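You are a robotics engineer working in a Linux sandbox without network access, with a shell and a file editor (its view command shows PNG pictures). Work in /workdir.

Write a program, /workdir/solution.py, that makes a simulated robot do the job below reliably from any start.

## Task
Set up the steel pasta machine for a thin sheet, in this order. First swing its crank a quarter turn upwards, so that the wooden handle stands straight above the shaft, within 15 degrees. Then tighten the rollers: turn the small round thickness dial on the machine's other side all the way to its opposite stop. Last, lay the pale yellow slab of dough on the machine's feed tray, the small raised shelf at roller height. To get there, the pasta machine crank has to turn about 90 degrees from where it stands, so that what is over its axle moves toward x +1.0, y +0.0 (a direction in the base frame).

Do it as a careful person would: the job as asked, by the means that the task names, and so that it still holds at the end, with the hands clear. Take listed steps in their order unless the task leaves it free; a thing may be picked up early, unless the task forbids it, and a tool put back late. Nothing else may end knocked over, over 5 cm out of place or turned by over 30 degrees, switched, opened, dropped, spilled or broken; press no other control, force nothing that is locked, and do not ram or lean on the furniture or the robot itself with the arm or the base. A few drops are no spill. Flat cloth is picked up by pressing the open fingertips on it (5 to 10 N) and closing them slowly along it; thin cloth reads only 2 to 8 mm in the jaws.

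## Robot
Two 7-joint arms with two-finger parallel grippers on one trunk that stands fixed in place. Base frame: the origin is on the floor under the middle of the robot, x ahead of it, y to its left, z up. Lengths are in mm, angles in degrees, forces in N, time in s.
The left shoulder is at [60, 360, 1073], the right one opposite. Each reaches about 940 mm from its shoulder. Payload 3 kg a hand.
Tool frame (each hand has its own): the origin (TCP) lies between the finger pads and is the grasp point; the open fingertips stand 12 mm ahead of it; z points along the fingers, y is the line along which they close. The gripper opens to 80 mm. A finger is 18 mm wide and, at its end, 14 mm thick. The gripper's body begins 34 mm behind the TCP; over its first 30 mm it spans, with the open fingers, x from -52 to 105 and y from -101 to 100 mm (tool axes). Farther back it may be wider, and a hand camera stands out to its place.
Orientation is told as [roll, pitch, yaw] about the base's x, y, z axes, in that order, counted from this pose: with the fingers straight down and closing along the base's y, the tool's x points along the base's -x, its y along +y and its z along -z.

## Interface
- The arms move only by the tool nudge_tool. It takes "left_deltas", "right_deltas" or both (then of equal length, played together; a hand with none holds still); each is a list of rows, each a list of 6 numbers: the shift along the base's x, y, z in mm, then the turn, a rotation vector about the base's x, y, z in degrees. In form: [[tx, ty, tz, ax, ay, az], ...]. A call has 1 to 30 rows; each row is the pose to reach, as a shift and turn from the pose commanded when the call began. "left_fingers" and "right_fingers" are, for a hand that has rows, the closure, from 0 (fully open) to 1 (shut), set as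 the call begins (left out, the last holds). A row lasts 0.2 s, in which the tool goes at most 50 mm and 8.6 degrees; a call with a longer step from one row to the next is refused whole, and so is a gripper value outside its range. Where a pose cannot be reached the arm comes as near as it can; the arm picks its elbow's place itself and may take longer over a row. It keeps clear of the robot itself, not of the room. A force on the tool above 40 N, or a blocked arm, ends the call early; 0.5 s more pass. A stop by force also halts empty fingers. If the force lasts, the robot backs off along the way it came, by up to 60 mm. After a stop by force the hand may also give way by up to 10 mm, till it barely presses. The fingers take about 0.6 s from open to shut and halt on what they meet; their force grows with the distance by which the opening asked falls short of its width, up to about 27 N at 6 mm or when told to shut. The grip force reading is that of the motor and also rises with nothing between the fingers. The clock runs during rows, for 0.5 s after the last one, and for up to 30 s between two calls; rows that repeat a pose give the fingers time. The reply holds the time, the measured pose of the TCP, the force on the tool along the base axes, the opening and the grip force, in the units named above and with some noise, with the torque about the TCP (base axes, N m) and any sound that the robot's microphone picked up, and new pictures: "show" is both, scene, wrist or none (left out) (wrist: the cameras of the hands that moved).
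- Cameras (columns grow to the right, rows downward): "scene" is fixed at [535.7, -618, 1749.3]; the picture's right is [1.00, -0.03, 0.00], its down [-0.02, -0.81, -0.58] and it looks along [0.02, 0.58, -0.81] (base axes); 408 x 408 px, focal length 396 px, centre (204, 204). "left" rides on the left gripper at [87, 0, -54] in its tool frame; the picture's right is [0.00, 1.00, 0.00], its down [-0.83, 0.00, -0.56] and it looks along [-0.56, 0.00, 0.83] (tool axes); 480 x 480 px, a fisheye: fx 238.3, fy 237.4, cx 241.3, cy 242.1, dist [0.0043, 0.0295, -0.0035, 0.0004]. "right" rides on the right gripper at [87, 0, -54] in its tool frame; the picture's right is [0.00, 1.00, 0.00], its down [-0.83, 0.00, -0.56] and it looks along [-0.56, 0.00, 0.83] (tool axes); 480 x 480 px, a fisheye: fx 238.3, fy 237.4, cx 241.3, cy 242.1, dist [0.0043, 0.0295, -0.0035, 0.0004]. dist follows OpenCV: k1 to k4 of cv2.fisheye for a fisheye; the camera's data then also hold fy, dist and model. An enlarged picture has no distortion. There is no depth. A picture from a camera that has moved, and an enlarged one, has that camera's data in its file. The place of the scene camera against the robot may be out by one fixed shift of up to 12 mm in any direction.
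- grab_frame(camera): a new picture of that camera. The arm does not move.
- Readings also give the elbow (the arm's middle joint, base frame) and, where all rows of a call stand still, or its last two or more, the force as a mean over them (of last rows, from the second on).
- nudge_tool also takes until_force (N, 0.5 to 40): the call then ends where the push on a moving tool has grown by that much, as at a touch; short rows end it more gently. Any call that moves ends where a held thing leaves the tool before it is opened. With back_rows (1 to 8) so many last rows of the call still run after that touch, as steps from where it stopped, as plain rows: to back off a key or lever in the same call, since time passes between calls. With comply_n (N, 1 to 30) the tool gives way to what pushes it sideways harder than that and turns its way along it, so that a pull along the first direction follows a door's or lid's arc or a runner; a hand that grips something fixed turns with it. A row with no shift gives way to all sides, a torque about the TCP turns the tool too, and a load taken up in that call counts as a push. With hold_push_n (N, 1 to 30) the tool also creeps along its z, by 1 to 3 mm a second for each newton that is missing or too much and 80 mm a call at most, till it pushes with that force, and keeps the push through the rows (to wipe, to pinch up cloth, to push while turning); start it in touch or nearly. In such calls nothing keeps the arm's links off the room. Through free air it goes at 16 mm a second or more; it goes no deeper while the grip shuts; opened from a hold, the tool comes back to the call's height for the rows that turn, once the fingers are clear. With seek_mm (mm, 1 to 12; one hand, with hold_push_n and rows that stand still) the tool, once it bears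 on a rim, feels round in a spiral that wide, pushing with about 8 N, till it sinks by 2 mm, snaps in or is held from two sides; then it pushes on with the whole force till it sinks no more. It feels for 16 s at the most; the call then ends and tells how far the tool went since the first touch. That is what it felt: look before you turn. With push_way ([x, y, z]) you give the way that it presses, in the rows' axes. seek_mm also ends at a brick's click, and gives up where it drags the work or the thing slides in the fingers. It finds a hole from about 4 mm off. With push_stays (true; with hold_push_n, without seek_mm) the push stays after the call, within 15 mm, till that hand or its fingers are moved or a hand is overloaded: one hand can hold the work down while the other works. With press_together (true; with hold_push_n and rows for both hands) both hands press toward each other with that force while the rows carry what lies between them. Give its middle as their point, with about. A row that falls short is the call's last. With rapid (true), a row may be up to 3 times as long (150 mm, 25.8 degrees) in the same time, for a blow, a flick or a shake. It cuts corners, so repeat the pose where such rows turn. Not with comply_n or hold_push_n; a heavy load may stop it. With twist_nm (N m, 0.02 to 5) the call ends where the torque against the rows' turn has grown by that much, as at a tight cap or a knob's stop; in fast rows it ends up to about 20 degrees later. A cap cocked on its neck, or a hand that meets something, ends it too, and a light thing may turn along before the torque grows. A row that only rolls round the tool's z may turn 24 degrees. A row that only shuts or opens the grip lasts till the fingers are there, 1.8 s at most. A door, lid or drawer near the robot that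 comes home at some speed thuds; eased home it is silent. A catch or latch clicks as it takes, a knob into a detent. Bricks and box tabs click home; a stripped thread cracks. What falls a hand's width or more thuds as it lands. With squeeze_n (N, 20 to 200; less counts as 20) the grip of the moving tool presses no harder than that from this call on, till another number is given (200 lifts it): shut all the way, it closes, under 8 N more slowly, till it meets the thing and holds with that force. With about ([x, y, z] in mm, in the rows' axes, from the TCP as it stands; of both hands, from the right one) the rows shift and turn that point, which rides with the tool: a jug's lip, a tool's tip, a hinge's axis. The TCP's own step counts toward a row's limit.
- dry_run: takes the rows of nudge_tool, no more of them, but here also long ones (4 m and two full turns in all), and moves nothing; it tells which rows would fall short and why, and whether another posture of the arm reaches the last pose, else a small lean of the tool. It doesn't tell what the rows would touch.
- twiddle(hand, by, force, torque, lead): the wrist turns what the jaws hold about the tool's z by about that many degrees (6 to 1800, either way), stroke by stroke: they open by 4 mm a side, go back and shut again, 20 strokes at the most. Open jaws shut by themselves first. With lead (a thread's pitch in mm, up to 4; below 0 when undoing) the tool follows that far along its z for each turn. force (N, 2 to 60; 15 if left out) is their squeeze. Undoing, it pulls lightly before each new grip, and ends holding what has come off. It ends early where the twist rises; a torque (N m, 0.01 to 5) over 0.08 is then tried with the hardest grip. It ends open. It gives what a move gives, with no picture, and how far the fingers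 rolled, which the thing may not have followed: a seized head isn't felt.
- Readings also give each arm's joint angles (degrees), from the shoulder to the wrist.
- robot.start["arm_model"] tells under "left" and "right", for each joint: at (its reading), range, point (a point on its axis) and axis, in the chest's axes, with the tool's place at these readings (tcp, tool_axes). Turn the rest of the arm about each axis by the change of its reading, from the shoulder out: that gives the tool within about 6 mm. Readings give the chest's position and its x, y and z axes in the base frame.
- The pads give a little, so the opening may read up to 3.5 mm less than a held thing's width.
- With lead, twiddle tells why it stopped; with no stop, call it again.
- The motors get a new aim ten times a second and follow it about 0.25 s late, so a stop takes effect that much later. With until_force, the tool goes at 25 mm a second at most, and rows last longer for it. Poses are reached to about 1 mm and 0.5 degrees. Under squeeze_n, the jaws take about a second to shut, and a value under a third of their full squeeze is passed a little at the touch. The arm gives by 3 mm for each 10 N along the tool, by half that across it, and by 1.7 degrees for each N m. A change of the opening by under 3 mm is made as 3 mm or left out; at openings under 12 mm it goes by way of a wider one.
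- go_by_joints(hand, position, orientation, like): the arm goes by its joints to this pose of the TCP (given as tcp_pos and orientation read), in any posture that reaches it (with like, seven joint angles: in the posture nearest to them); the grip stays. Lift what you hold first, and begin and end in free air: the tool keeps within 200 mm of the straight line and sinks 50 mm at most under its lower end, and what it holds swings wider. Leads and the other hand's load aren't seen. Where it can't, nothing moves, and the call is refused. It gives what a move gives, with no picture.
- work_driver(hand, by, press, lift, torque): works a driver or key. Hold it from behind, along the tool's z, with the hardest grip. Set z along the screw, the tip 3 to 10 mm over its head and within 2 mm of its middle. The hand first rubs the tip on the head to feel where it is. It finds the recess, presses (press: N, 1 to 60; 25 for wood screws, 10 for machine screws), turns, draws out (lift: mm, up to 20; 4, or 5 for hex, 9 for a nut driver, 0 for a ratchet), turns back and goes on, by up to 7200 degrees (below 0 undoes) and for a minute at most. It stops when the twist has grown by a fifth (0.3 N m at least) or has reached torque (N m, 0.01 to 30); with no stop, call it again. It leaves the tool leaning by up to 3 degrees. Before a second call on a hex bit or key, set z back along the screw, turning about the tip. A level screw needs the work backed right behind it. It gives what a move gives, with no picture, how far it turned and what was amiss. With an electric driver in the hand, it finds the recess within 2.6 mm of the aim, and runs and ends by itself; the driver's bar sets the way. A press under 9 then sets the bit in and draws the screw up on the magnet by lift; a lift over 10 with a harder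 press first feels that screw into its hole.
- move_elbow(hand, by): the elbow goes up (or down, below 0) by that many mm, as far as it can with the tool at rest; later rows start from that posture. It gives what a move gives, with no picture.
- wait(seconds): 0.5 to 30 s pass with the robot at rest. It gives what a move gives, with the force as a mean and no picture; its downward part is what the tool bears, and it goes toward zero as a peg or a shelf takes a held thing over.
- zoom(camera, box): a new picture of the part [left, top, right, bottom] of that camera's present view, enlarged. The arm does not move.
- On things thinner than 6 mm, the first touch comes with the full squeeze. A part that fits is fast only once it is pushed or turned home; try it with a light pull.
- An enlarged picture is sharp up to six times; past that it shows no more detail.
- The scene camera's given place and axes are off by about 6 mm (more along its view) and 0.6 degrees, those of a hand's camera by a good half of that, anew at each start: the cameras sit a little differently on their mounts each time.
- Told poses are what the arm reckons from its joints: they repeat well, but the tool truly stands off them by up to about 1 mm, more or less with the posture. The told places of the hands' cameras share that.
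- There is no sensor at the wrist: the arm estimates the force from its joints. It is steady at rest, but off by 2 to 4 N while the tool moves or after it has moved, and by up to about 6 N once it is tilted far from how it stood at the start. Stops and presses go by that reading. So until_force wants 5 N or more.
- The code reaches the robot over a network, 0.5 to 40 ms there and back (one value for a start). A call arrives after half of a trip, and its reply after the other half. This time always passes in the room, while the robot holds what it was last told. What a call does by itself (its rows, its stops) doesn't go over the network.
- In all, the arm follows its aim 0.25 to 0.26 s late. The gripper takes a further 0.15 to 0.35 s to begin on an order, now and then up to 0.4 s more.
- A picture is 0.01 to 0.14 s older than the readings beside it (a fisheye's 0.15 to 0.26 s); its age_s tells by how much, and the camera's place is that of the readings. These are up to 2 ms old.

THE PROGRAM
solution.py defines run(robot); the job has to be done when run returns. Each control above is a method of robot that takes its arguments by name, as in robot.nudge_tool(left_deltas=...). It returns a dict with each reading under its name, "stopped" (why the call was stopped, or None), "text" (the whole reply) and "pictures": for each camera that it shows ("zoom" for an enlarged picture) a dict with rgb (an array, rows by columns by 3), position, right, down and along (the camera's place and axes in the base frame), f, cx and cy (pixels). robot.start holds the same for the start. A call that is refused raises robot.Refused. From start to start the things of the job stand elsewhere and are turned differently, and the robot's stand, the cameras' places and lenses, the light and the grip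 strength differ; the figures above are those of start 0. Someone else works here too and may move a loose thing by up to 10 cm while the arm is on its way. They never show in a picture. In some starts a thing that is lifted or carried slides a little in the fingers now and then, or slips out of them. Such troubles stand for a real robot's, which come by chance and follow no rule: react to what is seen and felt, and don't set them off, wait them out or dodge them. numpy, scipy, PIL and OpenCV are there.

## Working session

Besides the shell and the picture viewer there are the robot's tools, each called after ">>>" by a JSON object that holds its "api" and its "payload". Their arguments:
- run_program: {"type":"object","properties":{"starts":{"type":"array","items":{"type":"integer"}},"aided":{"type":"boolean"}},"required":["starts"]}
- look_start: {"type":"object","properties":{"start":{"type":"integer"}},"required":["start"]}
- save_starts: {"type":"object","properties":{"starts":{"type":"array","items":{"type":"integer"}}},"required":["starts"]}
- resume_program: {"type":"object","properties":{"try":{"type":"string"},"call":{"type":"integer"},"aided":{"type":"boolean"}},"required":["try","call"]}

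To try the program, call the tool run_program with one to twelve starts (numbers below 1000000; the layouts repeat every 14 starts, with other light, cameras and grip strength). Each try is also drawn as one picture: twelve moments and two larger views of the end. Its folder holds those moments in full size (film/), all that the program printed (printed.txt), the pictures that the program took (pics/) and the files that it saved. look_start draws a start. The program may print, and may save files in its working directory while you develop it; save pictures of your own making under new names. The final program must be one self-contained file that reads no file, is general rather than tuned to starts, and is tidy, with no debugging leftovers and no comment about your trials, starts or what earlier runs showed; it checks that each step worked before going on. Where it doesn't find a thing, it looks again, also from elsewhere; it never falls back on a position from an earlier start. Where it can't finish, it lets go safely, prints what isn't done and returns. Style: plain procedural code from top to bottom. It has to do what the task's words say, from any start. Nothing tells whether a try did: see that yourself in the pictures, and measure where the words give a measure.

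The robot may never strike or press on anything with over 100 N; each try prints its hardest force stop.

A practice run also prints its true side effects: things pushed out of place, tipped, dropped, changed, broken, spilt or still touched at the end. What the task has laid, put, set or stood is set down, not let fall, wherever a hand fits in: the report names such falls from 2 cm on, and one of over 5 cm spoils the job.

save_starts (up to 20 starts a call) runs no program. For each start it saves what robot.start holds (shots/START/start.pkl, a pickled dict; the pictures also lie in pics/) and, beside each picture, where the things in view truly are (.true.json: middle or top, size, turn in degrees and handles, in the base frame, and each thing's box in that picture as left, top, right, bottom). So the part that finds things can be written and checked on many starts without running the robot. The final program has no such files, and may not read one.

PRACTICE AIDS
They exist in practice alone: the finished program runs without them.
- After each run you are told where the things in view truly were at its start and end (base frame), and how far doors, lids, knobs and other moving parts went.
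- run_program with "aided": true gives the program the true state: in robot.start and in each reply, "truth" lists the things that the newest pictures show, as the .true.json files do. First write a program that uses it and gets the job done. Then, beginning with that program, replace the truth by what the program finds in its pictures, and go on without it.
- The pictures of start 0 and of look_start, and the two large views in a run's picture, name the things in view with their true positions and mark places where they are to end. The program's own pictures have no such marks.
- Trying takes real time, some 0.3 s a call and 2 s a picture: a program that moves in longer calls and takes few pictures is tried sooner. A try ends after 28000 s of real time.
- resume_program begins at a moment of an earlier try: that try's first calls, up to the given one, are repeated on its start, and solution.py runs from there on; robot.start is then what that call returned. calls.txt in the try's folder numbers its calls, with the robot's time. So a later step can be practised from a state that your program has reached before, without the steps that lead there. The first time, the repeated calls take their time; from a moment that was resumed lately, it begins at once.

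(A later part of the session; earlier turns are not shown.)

View /workdir/v/scene0.png

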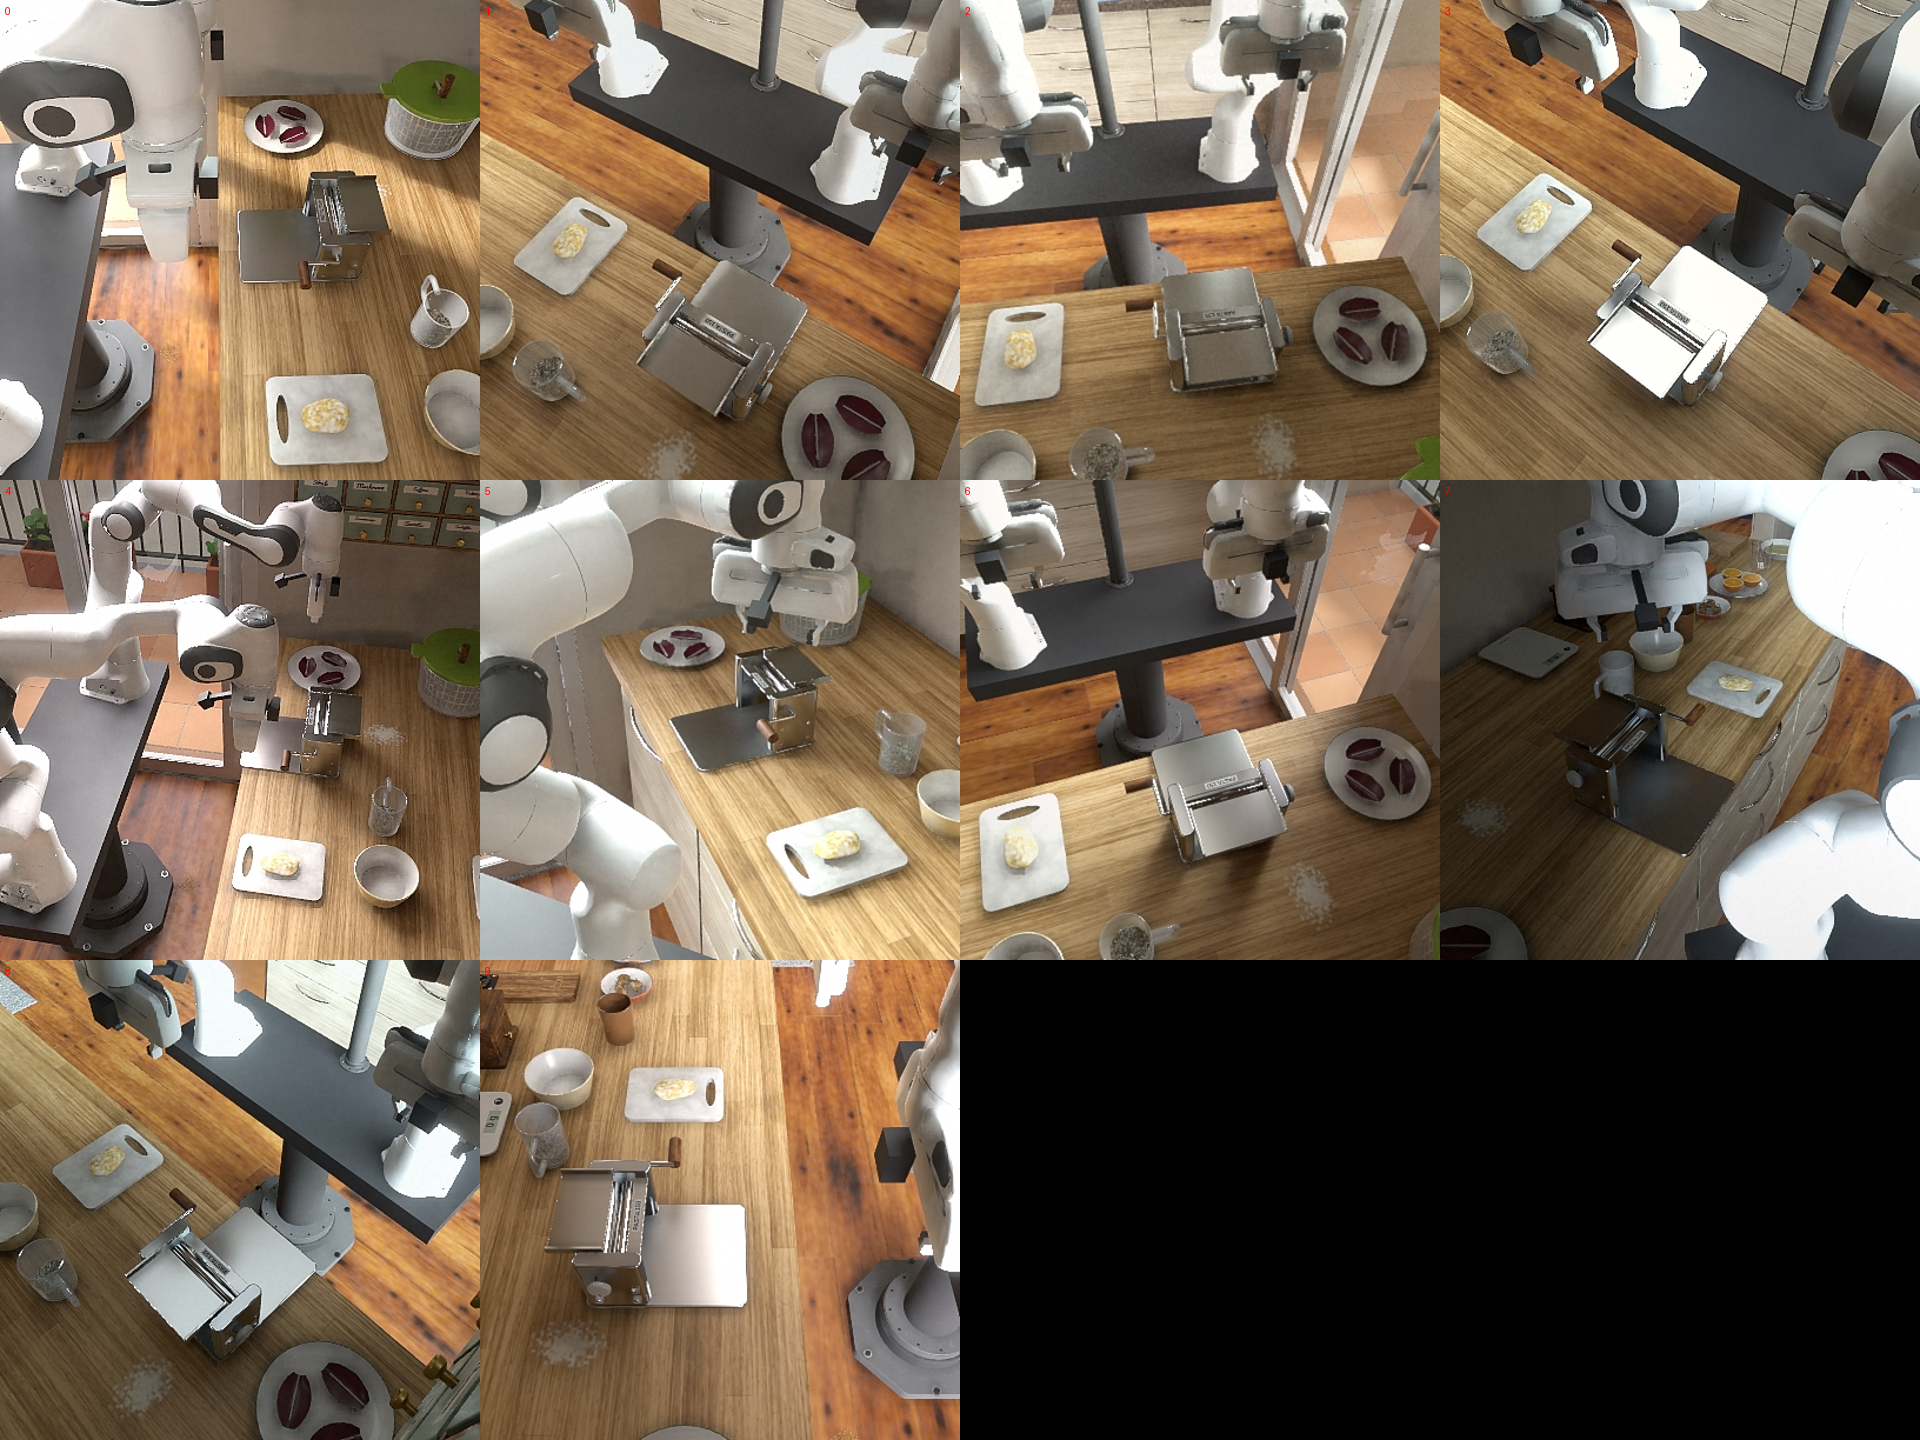

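View /workdir/v/scene1.png

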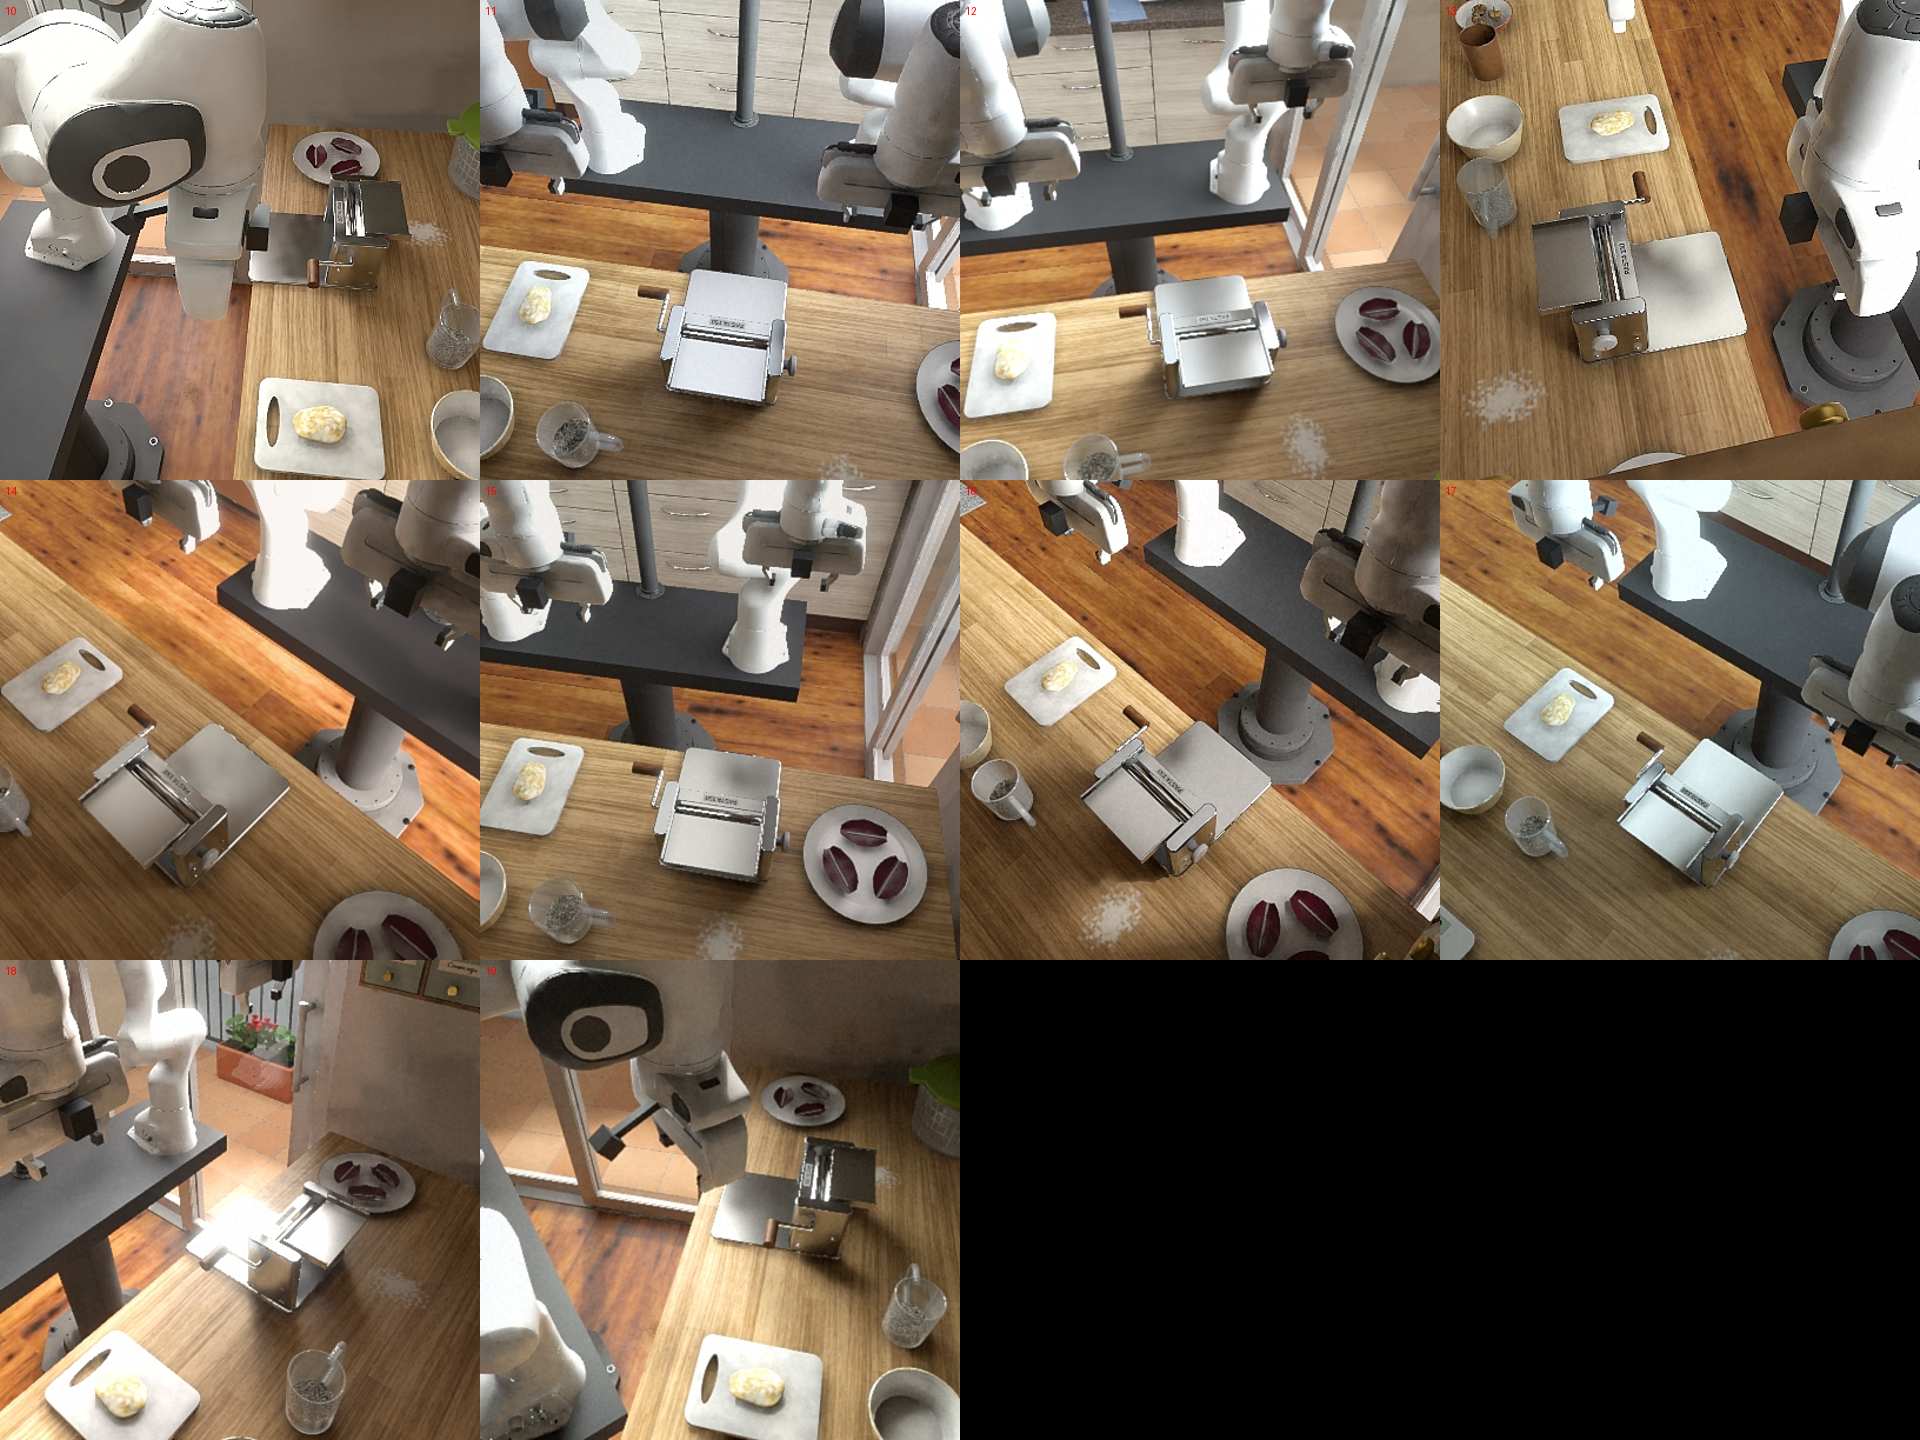

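View /workdir/v/left0.png

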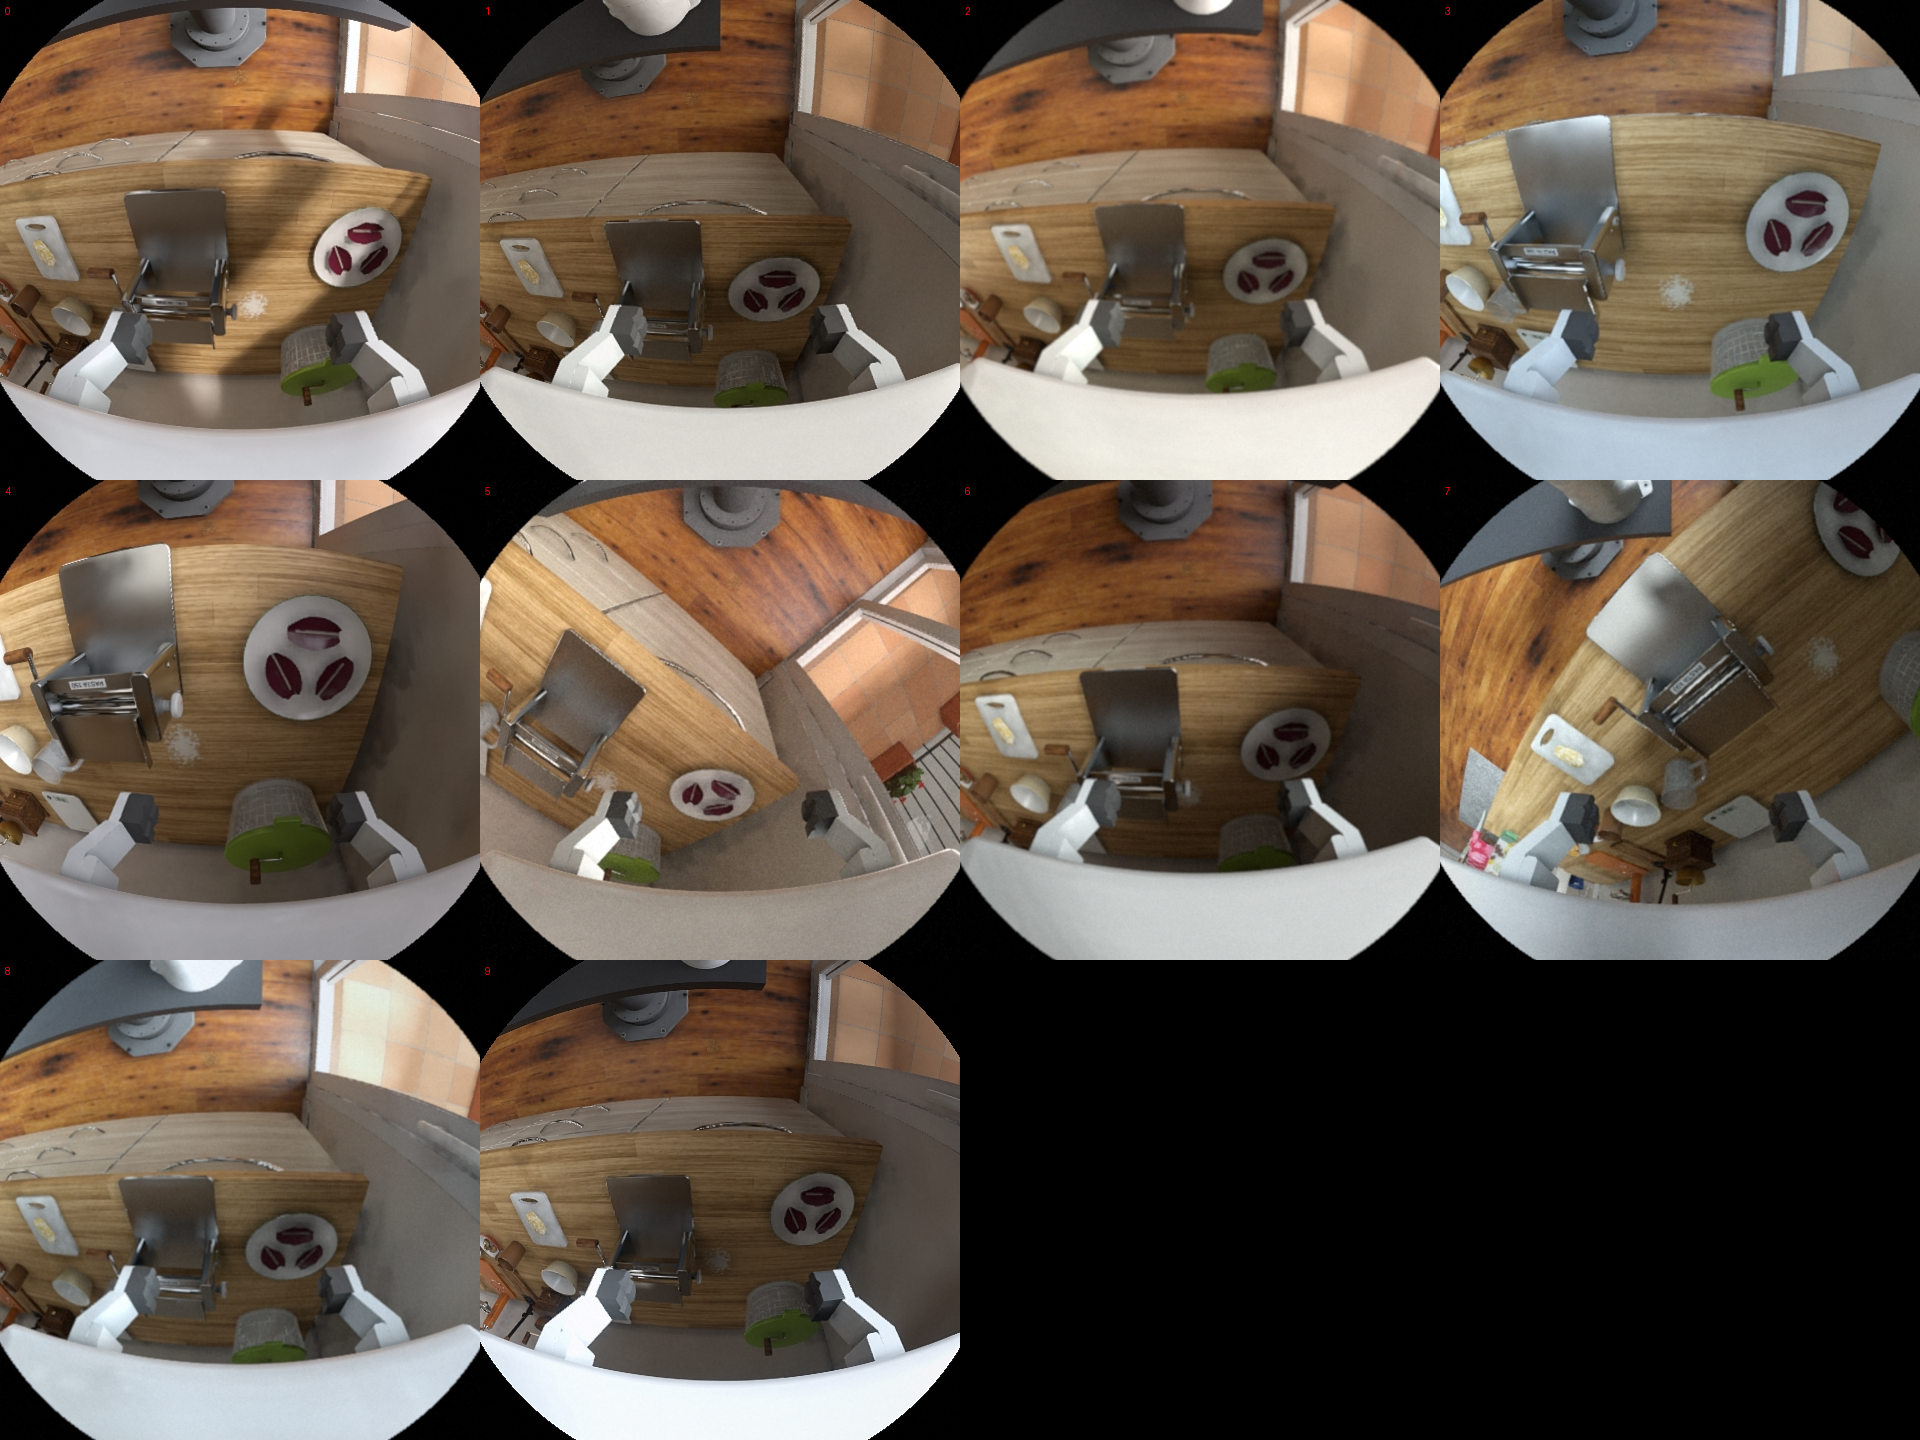

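```bash
cd /workdir; cat > solution.py <<'E'
import numpy as np, pickle
from scipy.spatial.transform import Rotation as Rot
R0=np.diag([-1.,1,-1])
def ori2R(o): return Rot.from_euler('xyz',o,degrees=True).as_matrix()@R0
def run(robot):
    st=robot.start
    out=[]
    def keep(r,n):
        out.append((n,r)); 
    keep(st,'start')
    print(st.get('truth'))
    def goto(hand,p,R,st):
        p0=np.array(st[hand+'_tcp_pos']);Ra=ori2R(st[hand+'_orientation'])
        rv=Rot.from_matrix(R@Ra.T).as_rotvec(degrees=True); d=np.array(p)-p0
        n=int(max(np.linalg.norm(d)/30,np.linalg.norm(rv)/6,1))+1
        rows=[list(np.r_[d,rv]*(i+1)/n) for i in range(n)]
        r=robot.nudge_tool(**{hand+'_deltas':rows})
        print(r['text'])
        return r
    def Rz(a): return Rot.from_euler('z',a,degrees=True).as_matrix()
    def Ry(a): return Rot.from_euler('y',a,degrees=True).as_matrix()
    def Rx(a): return Rot.from_euler('x',a,degrees=True).as_matrix()
    def look(hand,n,boxes=()):
        r=robot.grab_frame(camera=hand); keep(r,n)
        for b in boxes:
            keep(robot.zoom(camera=hand,box=b),n+'z')
    keep(robot.zoom(camera='scene',box=[190,130,340,280]),'scz')
    st=goto('left',[720,-20,1200],Ry(30)@R0,st); look('left','top',[[120,120,360,360]])
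    st=goto('left',[720,200,1150],Rx(-30)@Rz(-90)@R0,st); look('left','side',[[120,120,360,360]])
    st=goto('left',[760,170,1040],Rx(-45)@Rz(-90)@R0,st); look('left','side2',[[120,120,360,360]])
    st=goto('left',[600,250,1200],R0,st)
    st=goto('right',[700,-250,1100],Rx(30)@Rz(90)@R0,st); look('right','crank',[[120,120,360,360]])
    st=goto('right',[700,-400,1050],Ry(20)@R0,st); look('right','dough',[[120,120,360,360]])
    st=goto('right',[620,-50,1080],Ry(-20)@R0,st); look('right','front',[[120,120,360,360]])
    pickle.dump(out,open('out.pkl','wb'))
E
```

```text
(no output)
```

>>> {"api": "run_program", "payload": {"starts": [0], "aided": true}}

```text
start 0: the program ran to its end; ended at 23 s after 20 calls; force stops 0; side effects: none; picture: runs/002_start0/film.png
truly, at the start (base frame, mm): pasta machine crank middle [717.0, -64.0, 980.0], turned to 90.0 degrees (shut 0.0, open 360.0); pasta machine thickness dial middle [762.0, -6.0, 980.0], turned to 180.0 degrees (shut 0.0, open 180.0); slab of pasta dough middle [685.0, -400.0, 899.0], turned 180.0 degrees; pasta machine feed tray top [797.0, -20.0, 1012.0], turned -90.0 degrees; pasta machine middle [692.0, -20.0, 952.0], turned -90.0 degrees
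truly, at the end (base frame, mm): pasta machine crank middle [717.0, -64.0, 980.0], turned to 90.0 degrees (shut 0.0, open 360.0); pasta machine thickness dial middle [762.0, -6.0, 980.0], turned to 180.0 degrees (shut 0.0, open 180.0); slab of pasta dough middle [685.0, -400.0, 899.0], turned 180.0 degrees; pasta machine feed tray top [797.0, -20.0, 1012.0], turned -90.0 degrees; pasta machine middle [692.0, -20.0, 952.0], turned -90.0 degrees; radicchio leaf middle [630.0, 370.0, 892.0], turned -90.0 degrees; radicchio leaf middle [705.0, 326.0, 892.0], turned 30.0 degrees; salad plate middle [680.0, 370.0, 889.0], turned 180.0 degrees; radicchio leaf middle [705.0, 413.0, 892.0], turned 150.0 degrees; jug of rice middle [917.0, -217.0, 930.0], turned 90.0 degrees; plastic board middle [685.0, -400.0, 885.0], turned 180.0 degrees
truly, parts that move: pasta machine crank turns from 0 (shut) to 360 (open) degrees: 90 at the start, 90 to 90 on the way, 90 at the end; pasta machine thickness dial turns from 0 (shut) to 180 (open) degrees: 180 at the start, 180 to 180 on the way, 180 at the end; salad spinner crank turns from 0 (shut) to 360 (open) degrees: 0 at the start, 0 to 0 on the way, 0 at the end; salad spinner lid turns from 0 (shut) to 100 (open) degrees: -0 at the start, -0 to -0 on the way, -0 at the end; salad spinner basket turns from 0 (shut) to 360 (open) degrees: 0 at the start, 0 to 0 on the way, 0 at the end; bench tool unit top drawer slides from 0 (shut) to 560 (open) mm: 0 at the start, 0 to 0 on the way, 0 at the end; kitchen scale tare button slides from 0 (shut) to 2 (open) mm: -0 at the start, -0 to -0 on the way, -0 at the end; baking chest corks drawer slides from 0 (shut) to 115 (open) mm: 0 at the start, 0 to 0 on the way, 0 at the end
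2.0, 12.5]
right_elbow: [6.9, -355.9, 1395.1]
left joints allow a turn about the tool's z of: [220.0, -100.0]
chest position: [-0.2, 0.2, 1073.0]
chest axes: [[1.0, 0.0, 0.0], [0.0, 1.0, -0.0001], [0.0, 0.0001, 1.0]]
t: 16.1
left_tcp_pos: [599.3, 250.1, 1200.0]
left_orientation: [0.0, -0.1, 0.3]
left_ft_force: [0.6, -0.3, 0.3]
left_wrist_torque: [-0.01, 0.09, 0.01]
left_gripper_width: 79.9
left_grip_force: 0.2
left_joint angles: [-2.9, -2.3, 14.1, 102.2, 0.5, 80.0, 11.3]
left_elbow: [127.9, 342.9, 1392.0]
right_tcp_pos: [699.5, -250.3, 1099.7]
right_orientation: [0.1, -29.9, 90.2]
right_ft_force: [1.9, -1.1, -0.7]
right_wrist_torque: [-0.05, 0.12, 0.4]
right_gripper_width: 79.9
right_grip_force: 0.1
right_joint angles: [7.9, 16.2, -6.8, 95.7, 33.8, 71.1, -100.9]
right_elbow: [227.0, -347.0, 1352.9]
right joints allow a turn about the tool's z of: [220.0, -110.0]
chest position: [-0.4, 0.1, 1073.0]
chest axes: [[1.0, 0.0, 0.0002], [0.0, 1.0, 0.0], [-0.0002, 0.0, 1.0]]
t: 20.1
left_tcp_pos: [599.6, 250.4, 1199.8]
left_orientation: [0.0, -0.1, 0.3]
left_ft_force: [1.8, -0.8, -0.1]
left_wrist_torque: [0.11, 0.24, 0.03]
left_gripper_width: 79.9
left_grip_force: 0.1
left_joint angles: [-2.9, -2.3, 14.1, 102.2, 0.5, 80.0, 11.3]
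left_elbow: [127.9, 342.9, 1392.0]
right_tcp_pos: [700.7, -399.7, 1050.6]
right_orientation: [-0.2, 19.8, -0.2]
right_ft_force: [2.0, -0.3, -1.4]
right_wrist_torque: [-0.09, 0.15, 0.12]
right_gripper_width: 79.9
right_grip_force: 0.1
right_joint angles: [12.7, 33.6, -22.5, 73.5, 9.3, 94.8, -9.1]
right_elbow: [298.9, -337.9, 1293.9]
right joints allow a turn about the tool's z of: [140.0, -210.0]
chest position: [-0.2, 0.2, 1073.0]
chest axes: [[1.0, 0.0, 0.0], [0.0, 1.0, -0.0001], [0.0, 0.0001, 1.0]]
t: 23.3
left_tcp_pos: [599.5, 250.1, 1199.7]
left_orientation: [0.0, 0.0, 0.2]
left_ft_force: [0.8, 0.0, 0.0]
left_wrist_torque: [0.1, 0.22, 0.03]
left_gripper_width: 79.9
left_grip_force: 0.1
left_joint angles: [-2.9, -2.3, 14.1, 102.2, 0.6, 80.0, 11.3]
left_elbow: [127.9, 342.9, 1392.0]
right_tcp_pos: [619.4, -49.7, 1079.9]
right_orientation: [-0.1, -19.9, -0.1]
right_ft_force: [3.1, -1.2, 0.3]
right_wrist_torque: [0.21, 0.25, 0.06]
right_gripper_width: 79.9
right_grip_force: 0.2
right_joint angles: [41.3, 7.6, -10.8, 113.1, -12.9, 43.0, 39.1]
right_elbow: [161.8, -291.0, 1375.0]
right joints allow a turn about the tool's z of: [80.0, -250.0]
chest position: [-0.2, 0.1, 1073.0]
chest axes: [[1.0, 0.0, 0.0], [0.0, 1.0, 0.0], [0.0, 0.0, 1.0]]
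```

>>> {"api": "look_start", "payload": {"start": 1}}

```text
t: 0.0
left_tcp_pos: [365.5, 498.8, 1211.8]
left_orientation: [0.0, 0.0, -0.1]
left_ft_force: [0.0, 0.0, 0.0]
left_wrist_torque: [0.0, 0.0, 0.0]
left_gripper_width: 80.0
left_grip_force: 0.0
left_joint angles: [-17.2, -40.6, -5.1, 135.0, -3.3, 85.5, -20.9]
left_elbow: [-78.8, 325.1, 1366.1]
right_tcp_pos: [485.2, -19.3, 1283.1]
right_orientation: [0.0, 0.0, -0.1]
right_ft_force: [0.0, 0.0, 0.0]
right_wrist_torque: [0.0, 0.0, 0.0]
right_gripper_width: 80.0
right_grip_force: 0.0
right_joint angles: [33.0, -1.0, 5.7, 88.4, 0.1, 92.6, 38.7]
right_elbow: [119.9, -310.9, 1390.0]
chest position: [0.3, 0.1, 1073.2]
chest axes: [[1.0, -0.0004, 0.0], [0.0004, 1.0, 0.0], [0.0, 0.0, 1.0]]
pictures: runs/003_start1/pics/000_scene.png, runs/003_start1/pics/000_right.png, runs/003_start1/pics/000_left.png
```

```bash
cd /workdir; ls runs/002_start0 runs/002_start0/*; cat runs/002_start0/calls.txt | cut -c1-200; head -c 2500 runs/002_start0/printed.txt
```

```text
runs/002_start0/calls.txt
runs/002_start0/film.png
runs/002_start0/out.pkl
runs/002_start0/printed.txt
runs/002_start0/solution.py

runs/002_start0:
calls.txt
film
film.png
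out.pkl
pics
printed.txt
solution.py

runs/002_start0/film:
00_0s.png
01_0s.png
02_7s.png
03_7s.png
04_7s.png
05_12s.png
06_12s.png
07_20s.png
08_20s.png
09_20s.png
10_23s.png
11_23s.png

runs/002_start0/pics:
000_left.json
000_left.png
000_right.json
000_right.png
000_scene.json
000_scene.png
001_zoom.json
001_zoom.png
003_left.json
003_left.png
004_zoom.json
004_zoom.png
007_left.json
007_left.png
008_zoom.json
008_zoom.png
010_left.json
010_left.png
011_zoom.json
011_zoom.png
015_right.json
015_right.png
016_zoom.json
016_zoom.png
019_right.json
019_right.png
020_zoom.json
020_zoom.png
022_right.json
022_right.png
023_zoom.json
023_zoom.png
1 0.0 s zoom
2 2.5 s nudge_tool
3 2.5 s grab_frame
4 2.5 s zoom
5 6.6 s nudge_tool
6 6.6 s grab_frame
7 6.6 s zoom
8 8.3 s nudge_tool
9 8.3 s grab_frame
10 8.4 s zoom
11 12.3 s nudge_tool
12 16.1 s nudge_tool
13 16.1 s grab_frame
14 16.1 s zoom
15 20.1 s nudge_tool
16 20.1 s grab_frame
17 20.2 s zoom
18 23.3 s nudge_tool
19 23.3 s grab_frame
20 23.4 s zoom
[{'name': 'pasta machine crank', 'centre': [717.0, -64.0, 980.0], 'handles': [[667.0, -166.0, 980.0]], 'moves': 'turns', 'axis': [0.0, 1.0, 0.0], 'pivot': [737.0, -118.0, 980.0], 'now': 90.0, 'shut_open': [0.0, 360.0]}, {'name': 'pasta machine thickness dial', 'centre': [762.0, -6.0, 980.0], 'handles': [[763.0, 95.0, 980.0]], 'moves': 'turns', 'axis': [0.0, -1.0, 0.0], 'pivot': [763.0, 77.0, 980.0], 'now': 180.0, 'shut_open': [0.0, 180.0]}, {'name': 'slab of pasta dough', 'centre': [685.0, -400.0, 899.0], 'size': [85.0, 60.0, 16.0], 'yaw': 180.0, 'tilt': 0, 'foot_top_z': [891.0, 907.0]}, {'name': 'pasta machine feed tray', 'top': [797.0, -20.0, 1012.0], 'size': [120.0, 76.0], 'yaw': -90.0}, {'name': 'pasta machine', 'centre': [692.0, -20.0, 952.0], 'size': [200.0, 295.0, 144.0],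 'yaw': -90.0, 'tilt': 0, 'foot_top_z': [880.0, 1024.0]}]
t: 2.5
left_tcp_pos: [622.4, 30.1, 1211.6]
left_orientation: [0.0, 18.0, -0.1]
left_ft_force: [0.0, -1.4, 0.8]
left_wrist_torque: [0.32, 0.12, -0.02]
left_gripper_width: 79.9
left_grip_force: 0.1
left_joint angles: [23.9, 47.9, 11.9, 22.7, 1.1, 125.2, 33.6]
left_elbow: [317.1, 228.0, 1225.2]
left hand out of reach, approached as far as the arm can: row 7 (row 7: the arm is stretched; short by 27.0 mm and 3.0 degrees)
right_tcp_pos: [464.1, -250.6, 1284.3]
right_orientation: [0.0, 0.0, 0.0]
right_ft_force: [1.9, 0.0, -1.4]
right_wrist_torque: [-0.01, 0.28, -0.02]
right_gripper_width: 79.9
right_grip_force: 0.1
right_joint angles: [6.2, -23.7, 6.8, 111.5, 2.7, 92.0, 12.5]
right_elbow: [6.9, -355.9, 1395.1]
left joints allow a turn about the tool's z of: [250.0, -90.0]
chest position: [-0.1, 0.0, 1073.0]
chest axes: [[1.0, 0.0, -0.0001], [0.0, 1.0, 0.0], [0.0001, 0.0, 1.0]]
t: 6.6
left_tcp_pos: [719.2, 199.9, 1150.1]
left_orientation: [0.2, -29.8, -90.1]
left_ft_force: [0.6, -0.1, 0.0]
left_wrist_torque: [0.23, 0.01, -0.1]
left_gripper_width: 79.9
left_grip_force: 0.0
left_joint angles: [-9.7, 19.9, 19.2, 85.5, 24.2, 72.5, -88.6]
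left_elbow: [243.1, 364.0, 1343.9]
right_tcp_pos: [463.8, -250.6, 1284.4]
right_orientation: [0.0, 0.0, 0.0]
right_ft_force: [1.1, -0.4, -0.1]
right_wrist_torque: [0.02, 0.14, -0.02]
right_gripper_width: 79.9
right_grip_force: 0.1
right_joint angles: [6.2, -23.7, 6.8, 111.6, 2.7, 92.0, 12.5]
right_elbow: [6.9, -355.9, 1395.1]
left joints allow a turn about the tool's z of: [120.0, -210.0]
chest position: [-0.3, 0.0, 1073.0]
chest axes: [[1.0, 0.0, 0.0001], [0.0, 1.0, 0.0001], [-0.0001, -0.0001, 1.0]]
t:
```

View /workdir/runs/002_start0/film.png

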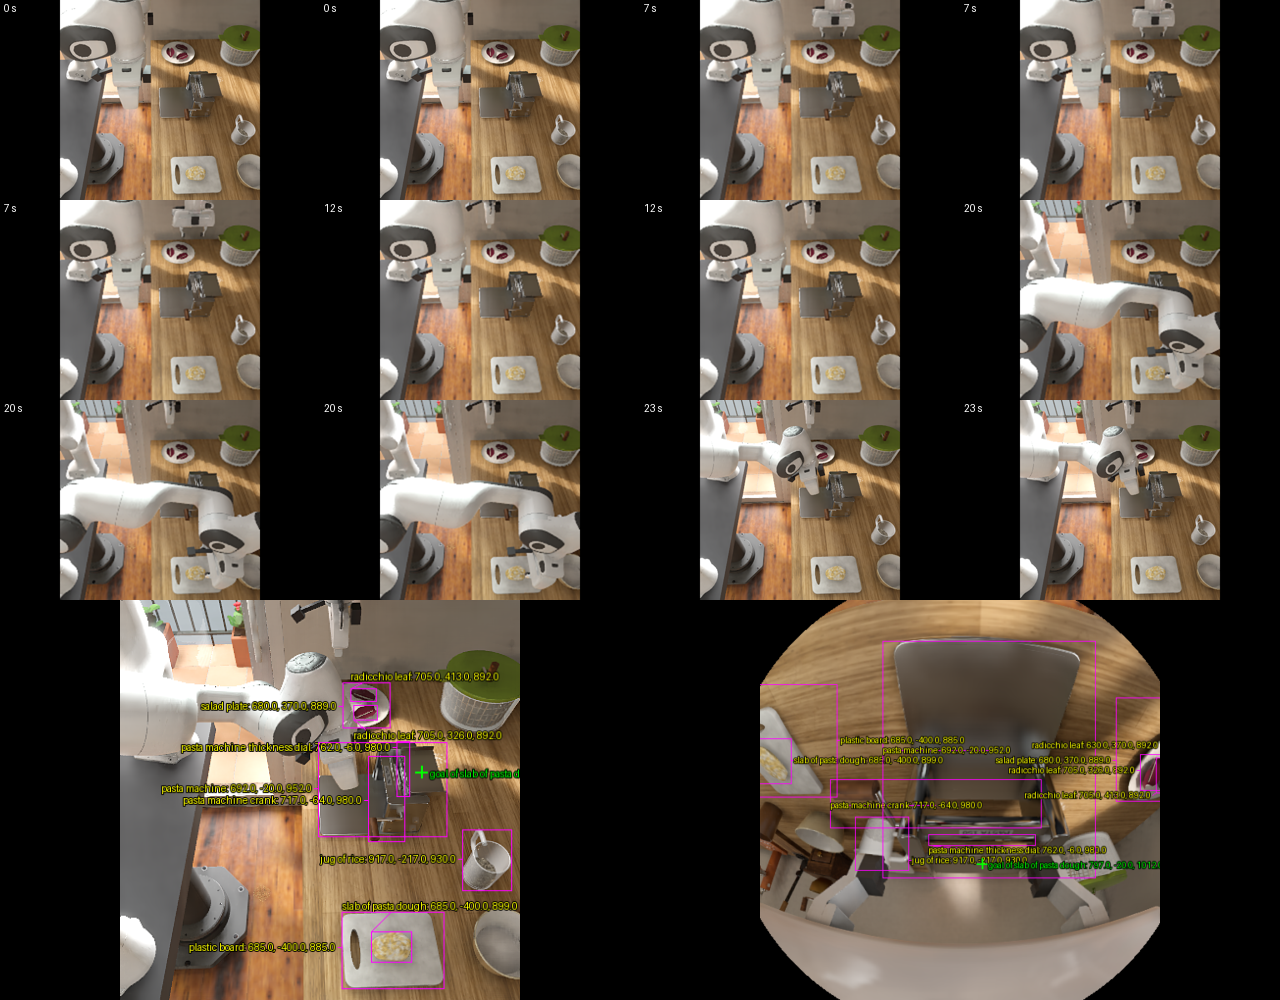

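```bash
cd /workdir; cat > mont.py <<'E'
import sys
from PIL import Image,ImageDraw
def mont(files,out,W=640,cols=3):
    rows=(len(files)+cols-1)//cols
    im=Image.new('RGB',(W*cols,W*rows))
    for i,f in enumerate(files):
        p=Image.open(f).convert('RGB') if isinstance(f,str) else Image.fromarray(f)
        s=W/max(p.size); p=p.resize((int(p.size[0]*s),int(p.size[1]*s)),Image.BICUBIC)
        ImageDraw.Draw(p).text((5,5),f[-34:] if isinstance(f,str) else str(i),fill=(255,0,0))
        im.paste(p,((i%cols)*W,(i//cols)*W))
    im.save(out)
if __name__=='__main__':
    mont(sys.argv[4:],sys.argv[1],int(sys.argv[2]),int(sys.argv[3]))
E
P=runs/002_start0/pics; cat $P/004_zoom.json $P/001_zoom.json; python3 -c "
from PIL import Image; print(Image.open('$P/004_zoom.png').size,Image.open('$P/001_zoom.png').size)"; python3 mont.py v/a.png 640 3 $P/001_zoom.png $P/003_left.png $P/004_zoom.png $P/007_left.png $P/008_zoom.png $P/010_left.png $P/011_zoom.png $P/015_right.png $P/016_zoom.png;  python3 mont.py v/b.png 640 2 $P/019* $P/02*png 2>/dev/null ||  python3 mont.py v/b.png 640 2 $P/019*png $P/02*png
```

```text
{"position": [556.8, 29.2, 1290.1], "right": [0.0004, 1.0, -0.0003], "down": [0.96, -0.0003, 0.2801], "along": [0.2801, -0.0004, -0.96], "f": 395.6, "cx": 242.9, "cy": 244.8, "age_s": 0.2}{"position": [535.7, -618.0, 1749.3], "right": [0.9996, -0.0296, 0.0], "down": [-0.0241, -0.8124, -0.5826], "along": [0.0173, 0.5823, -0.8128], "f": 1076.5, "cx": 38.1, "cy": 201.3, "age_s": 0.075}(480, 480) (408, 408)
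```

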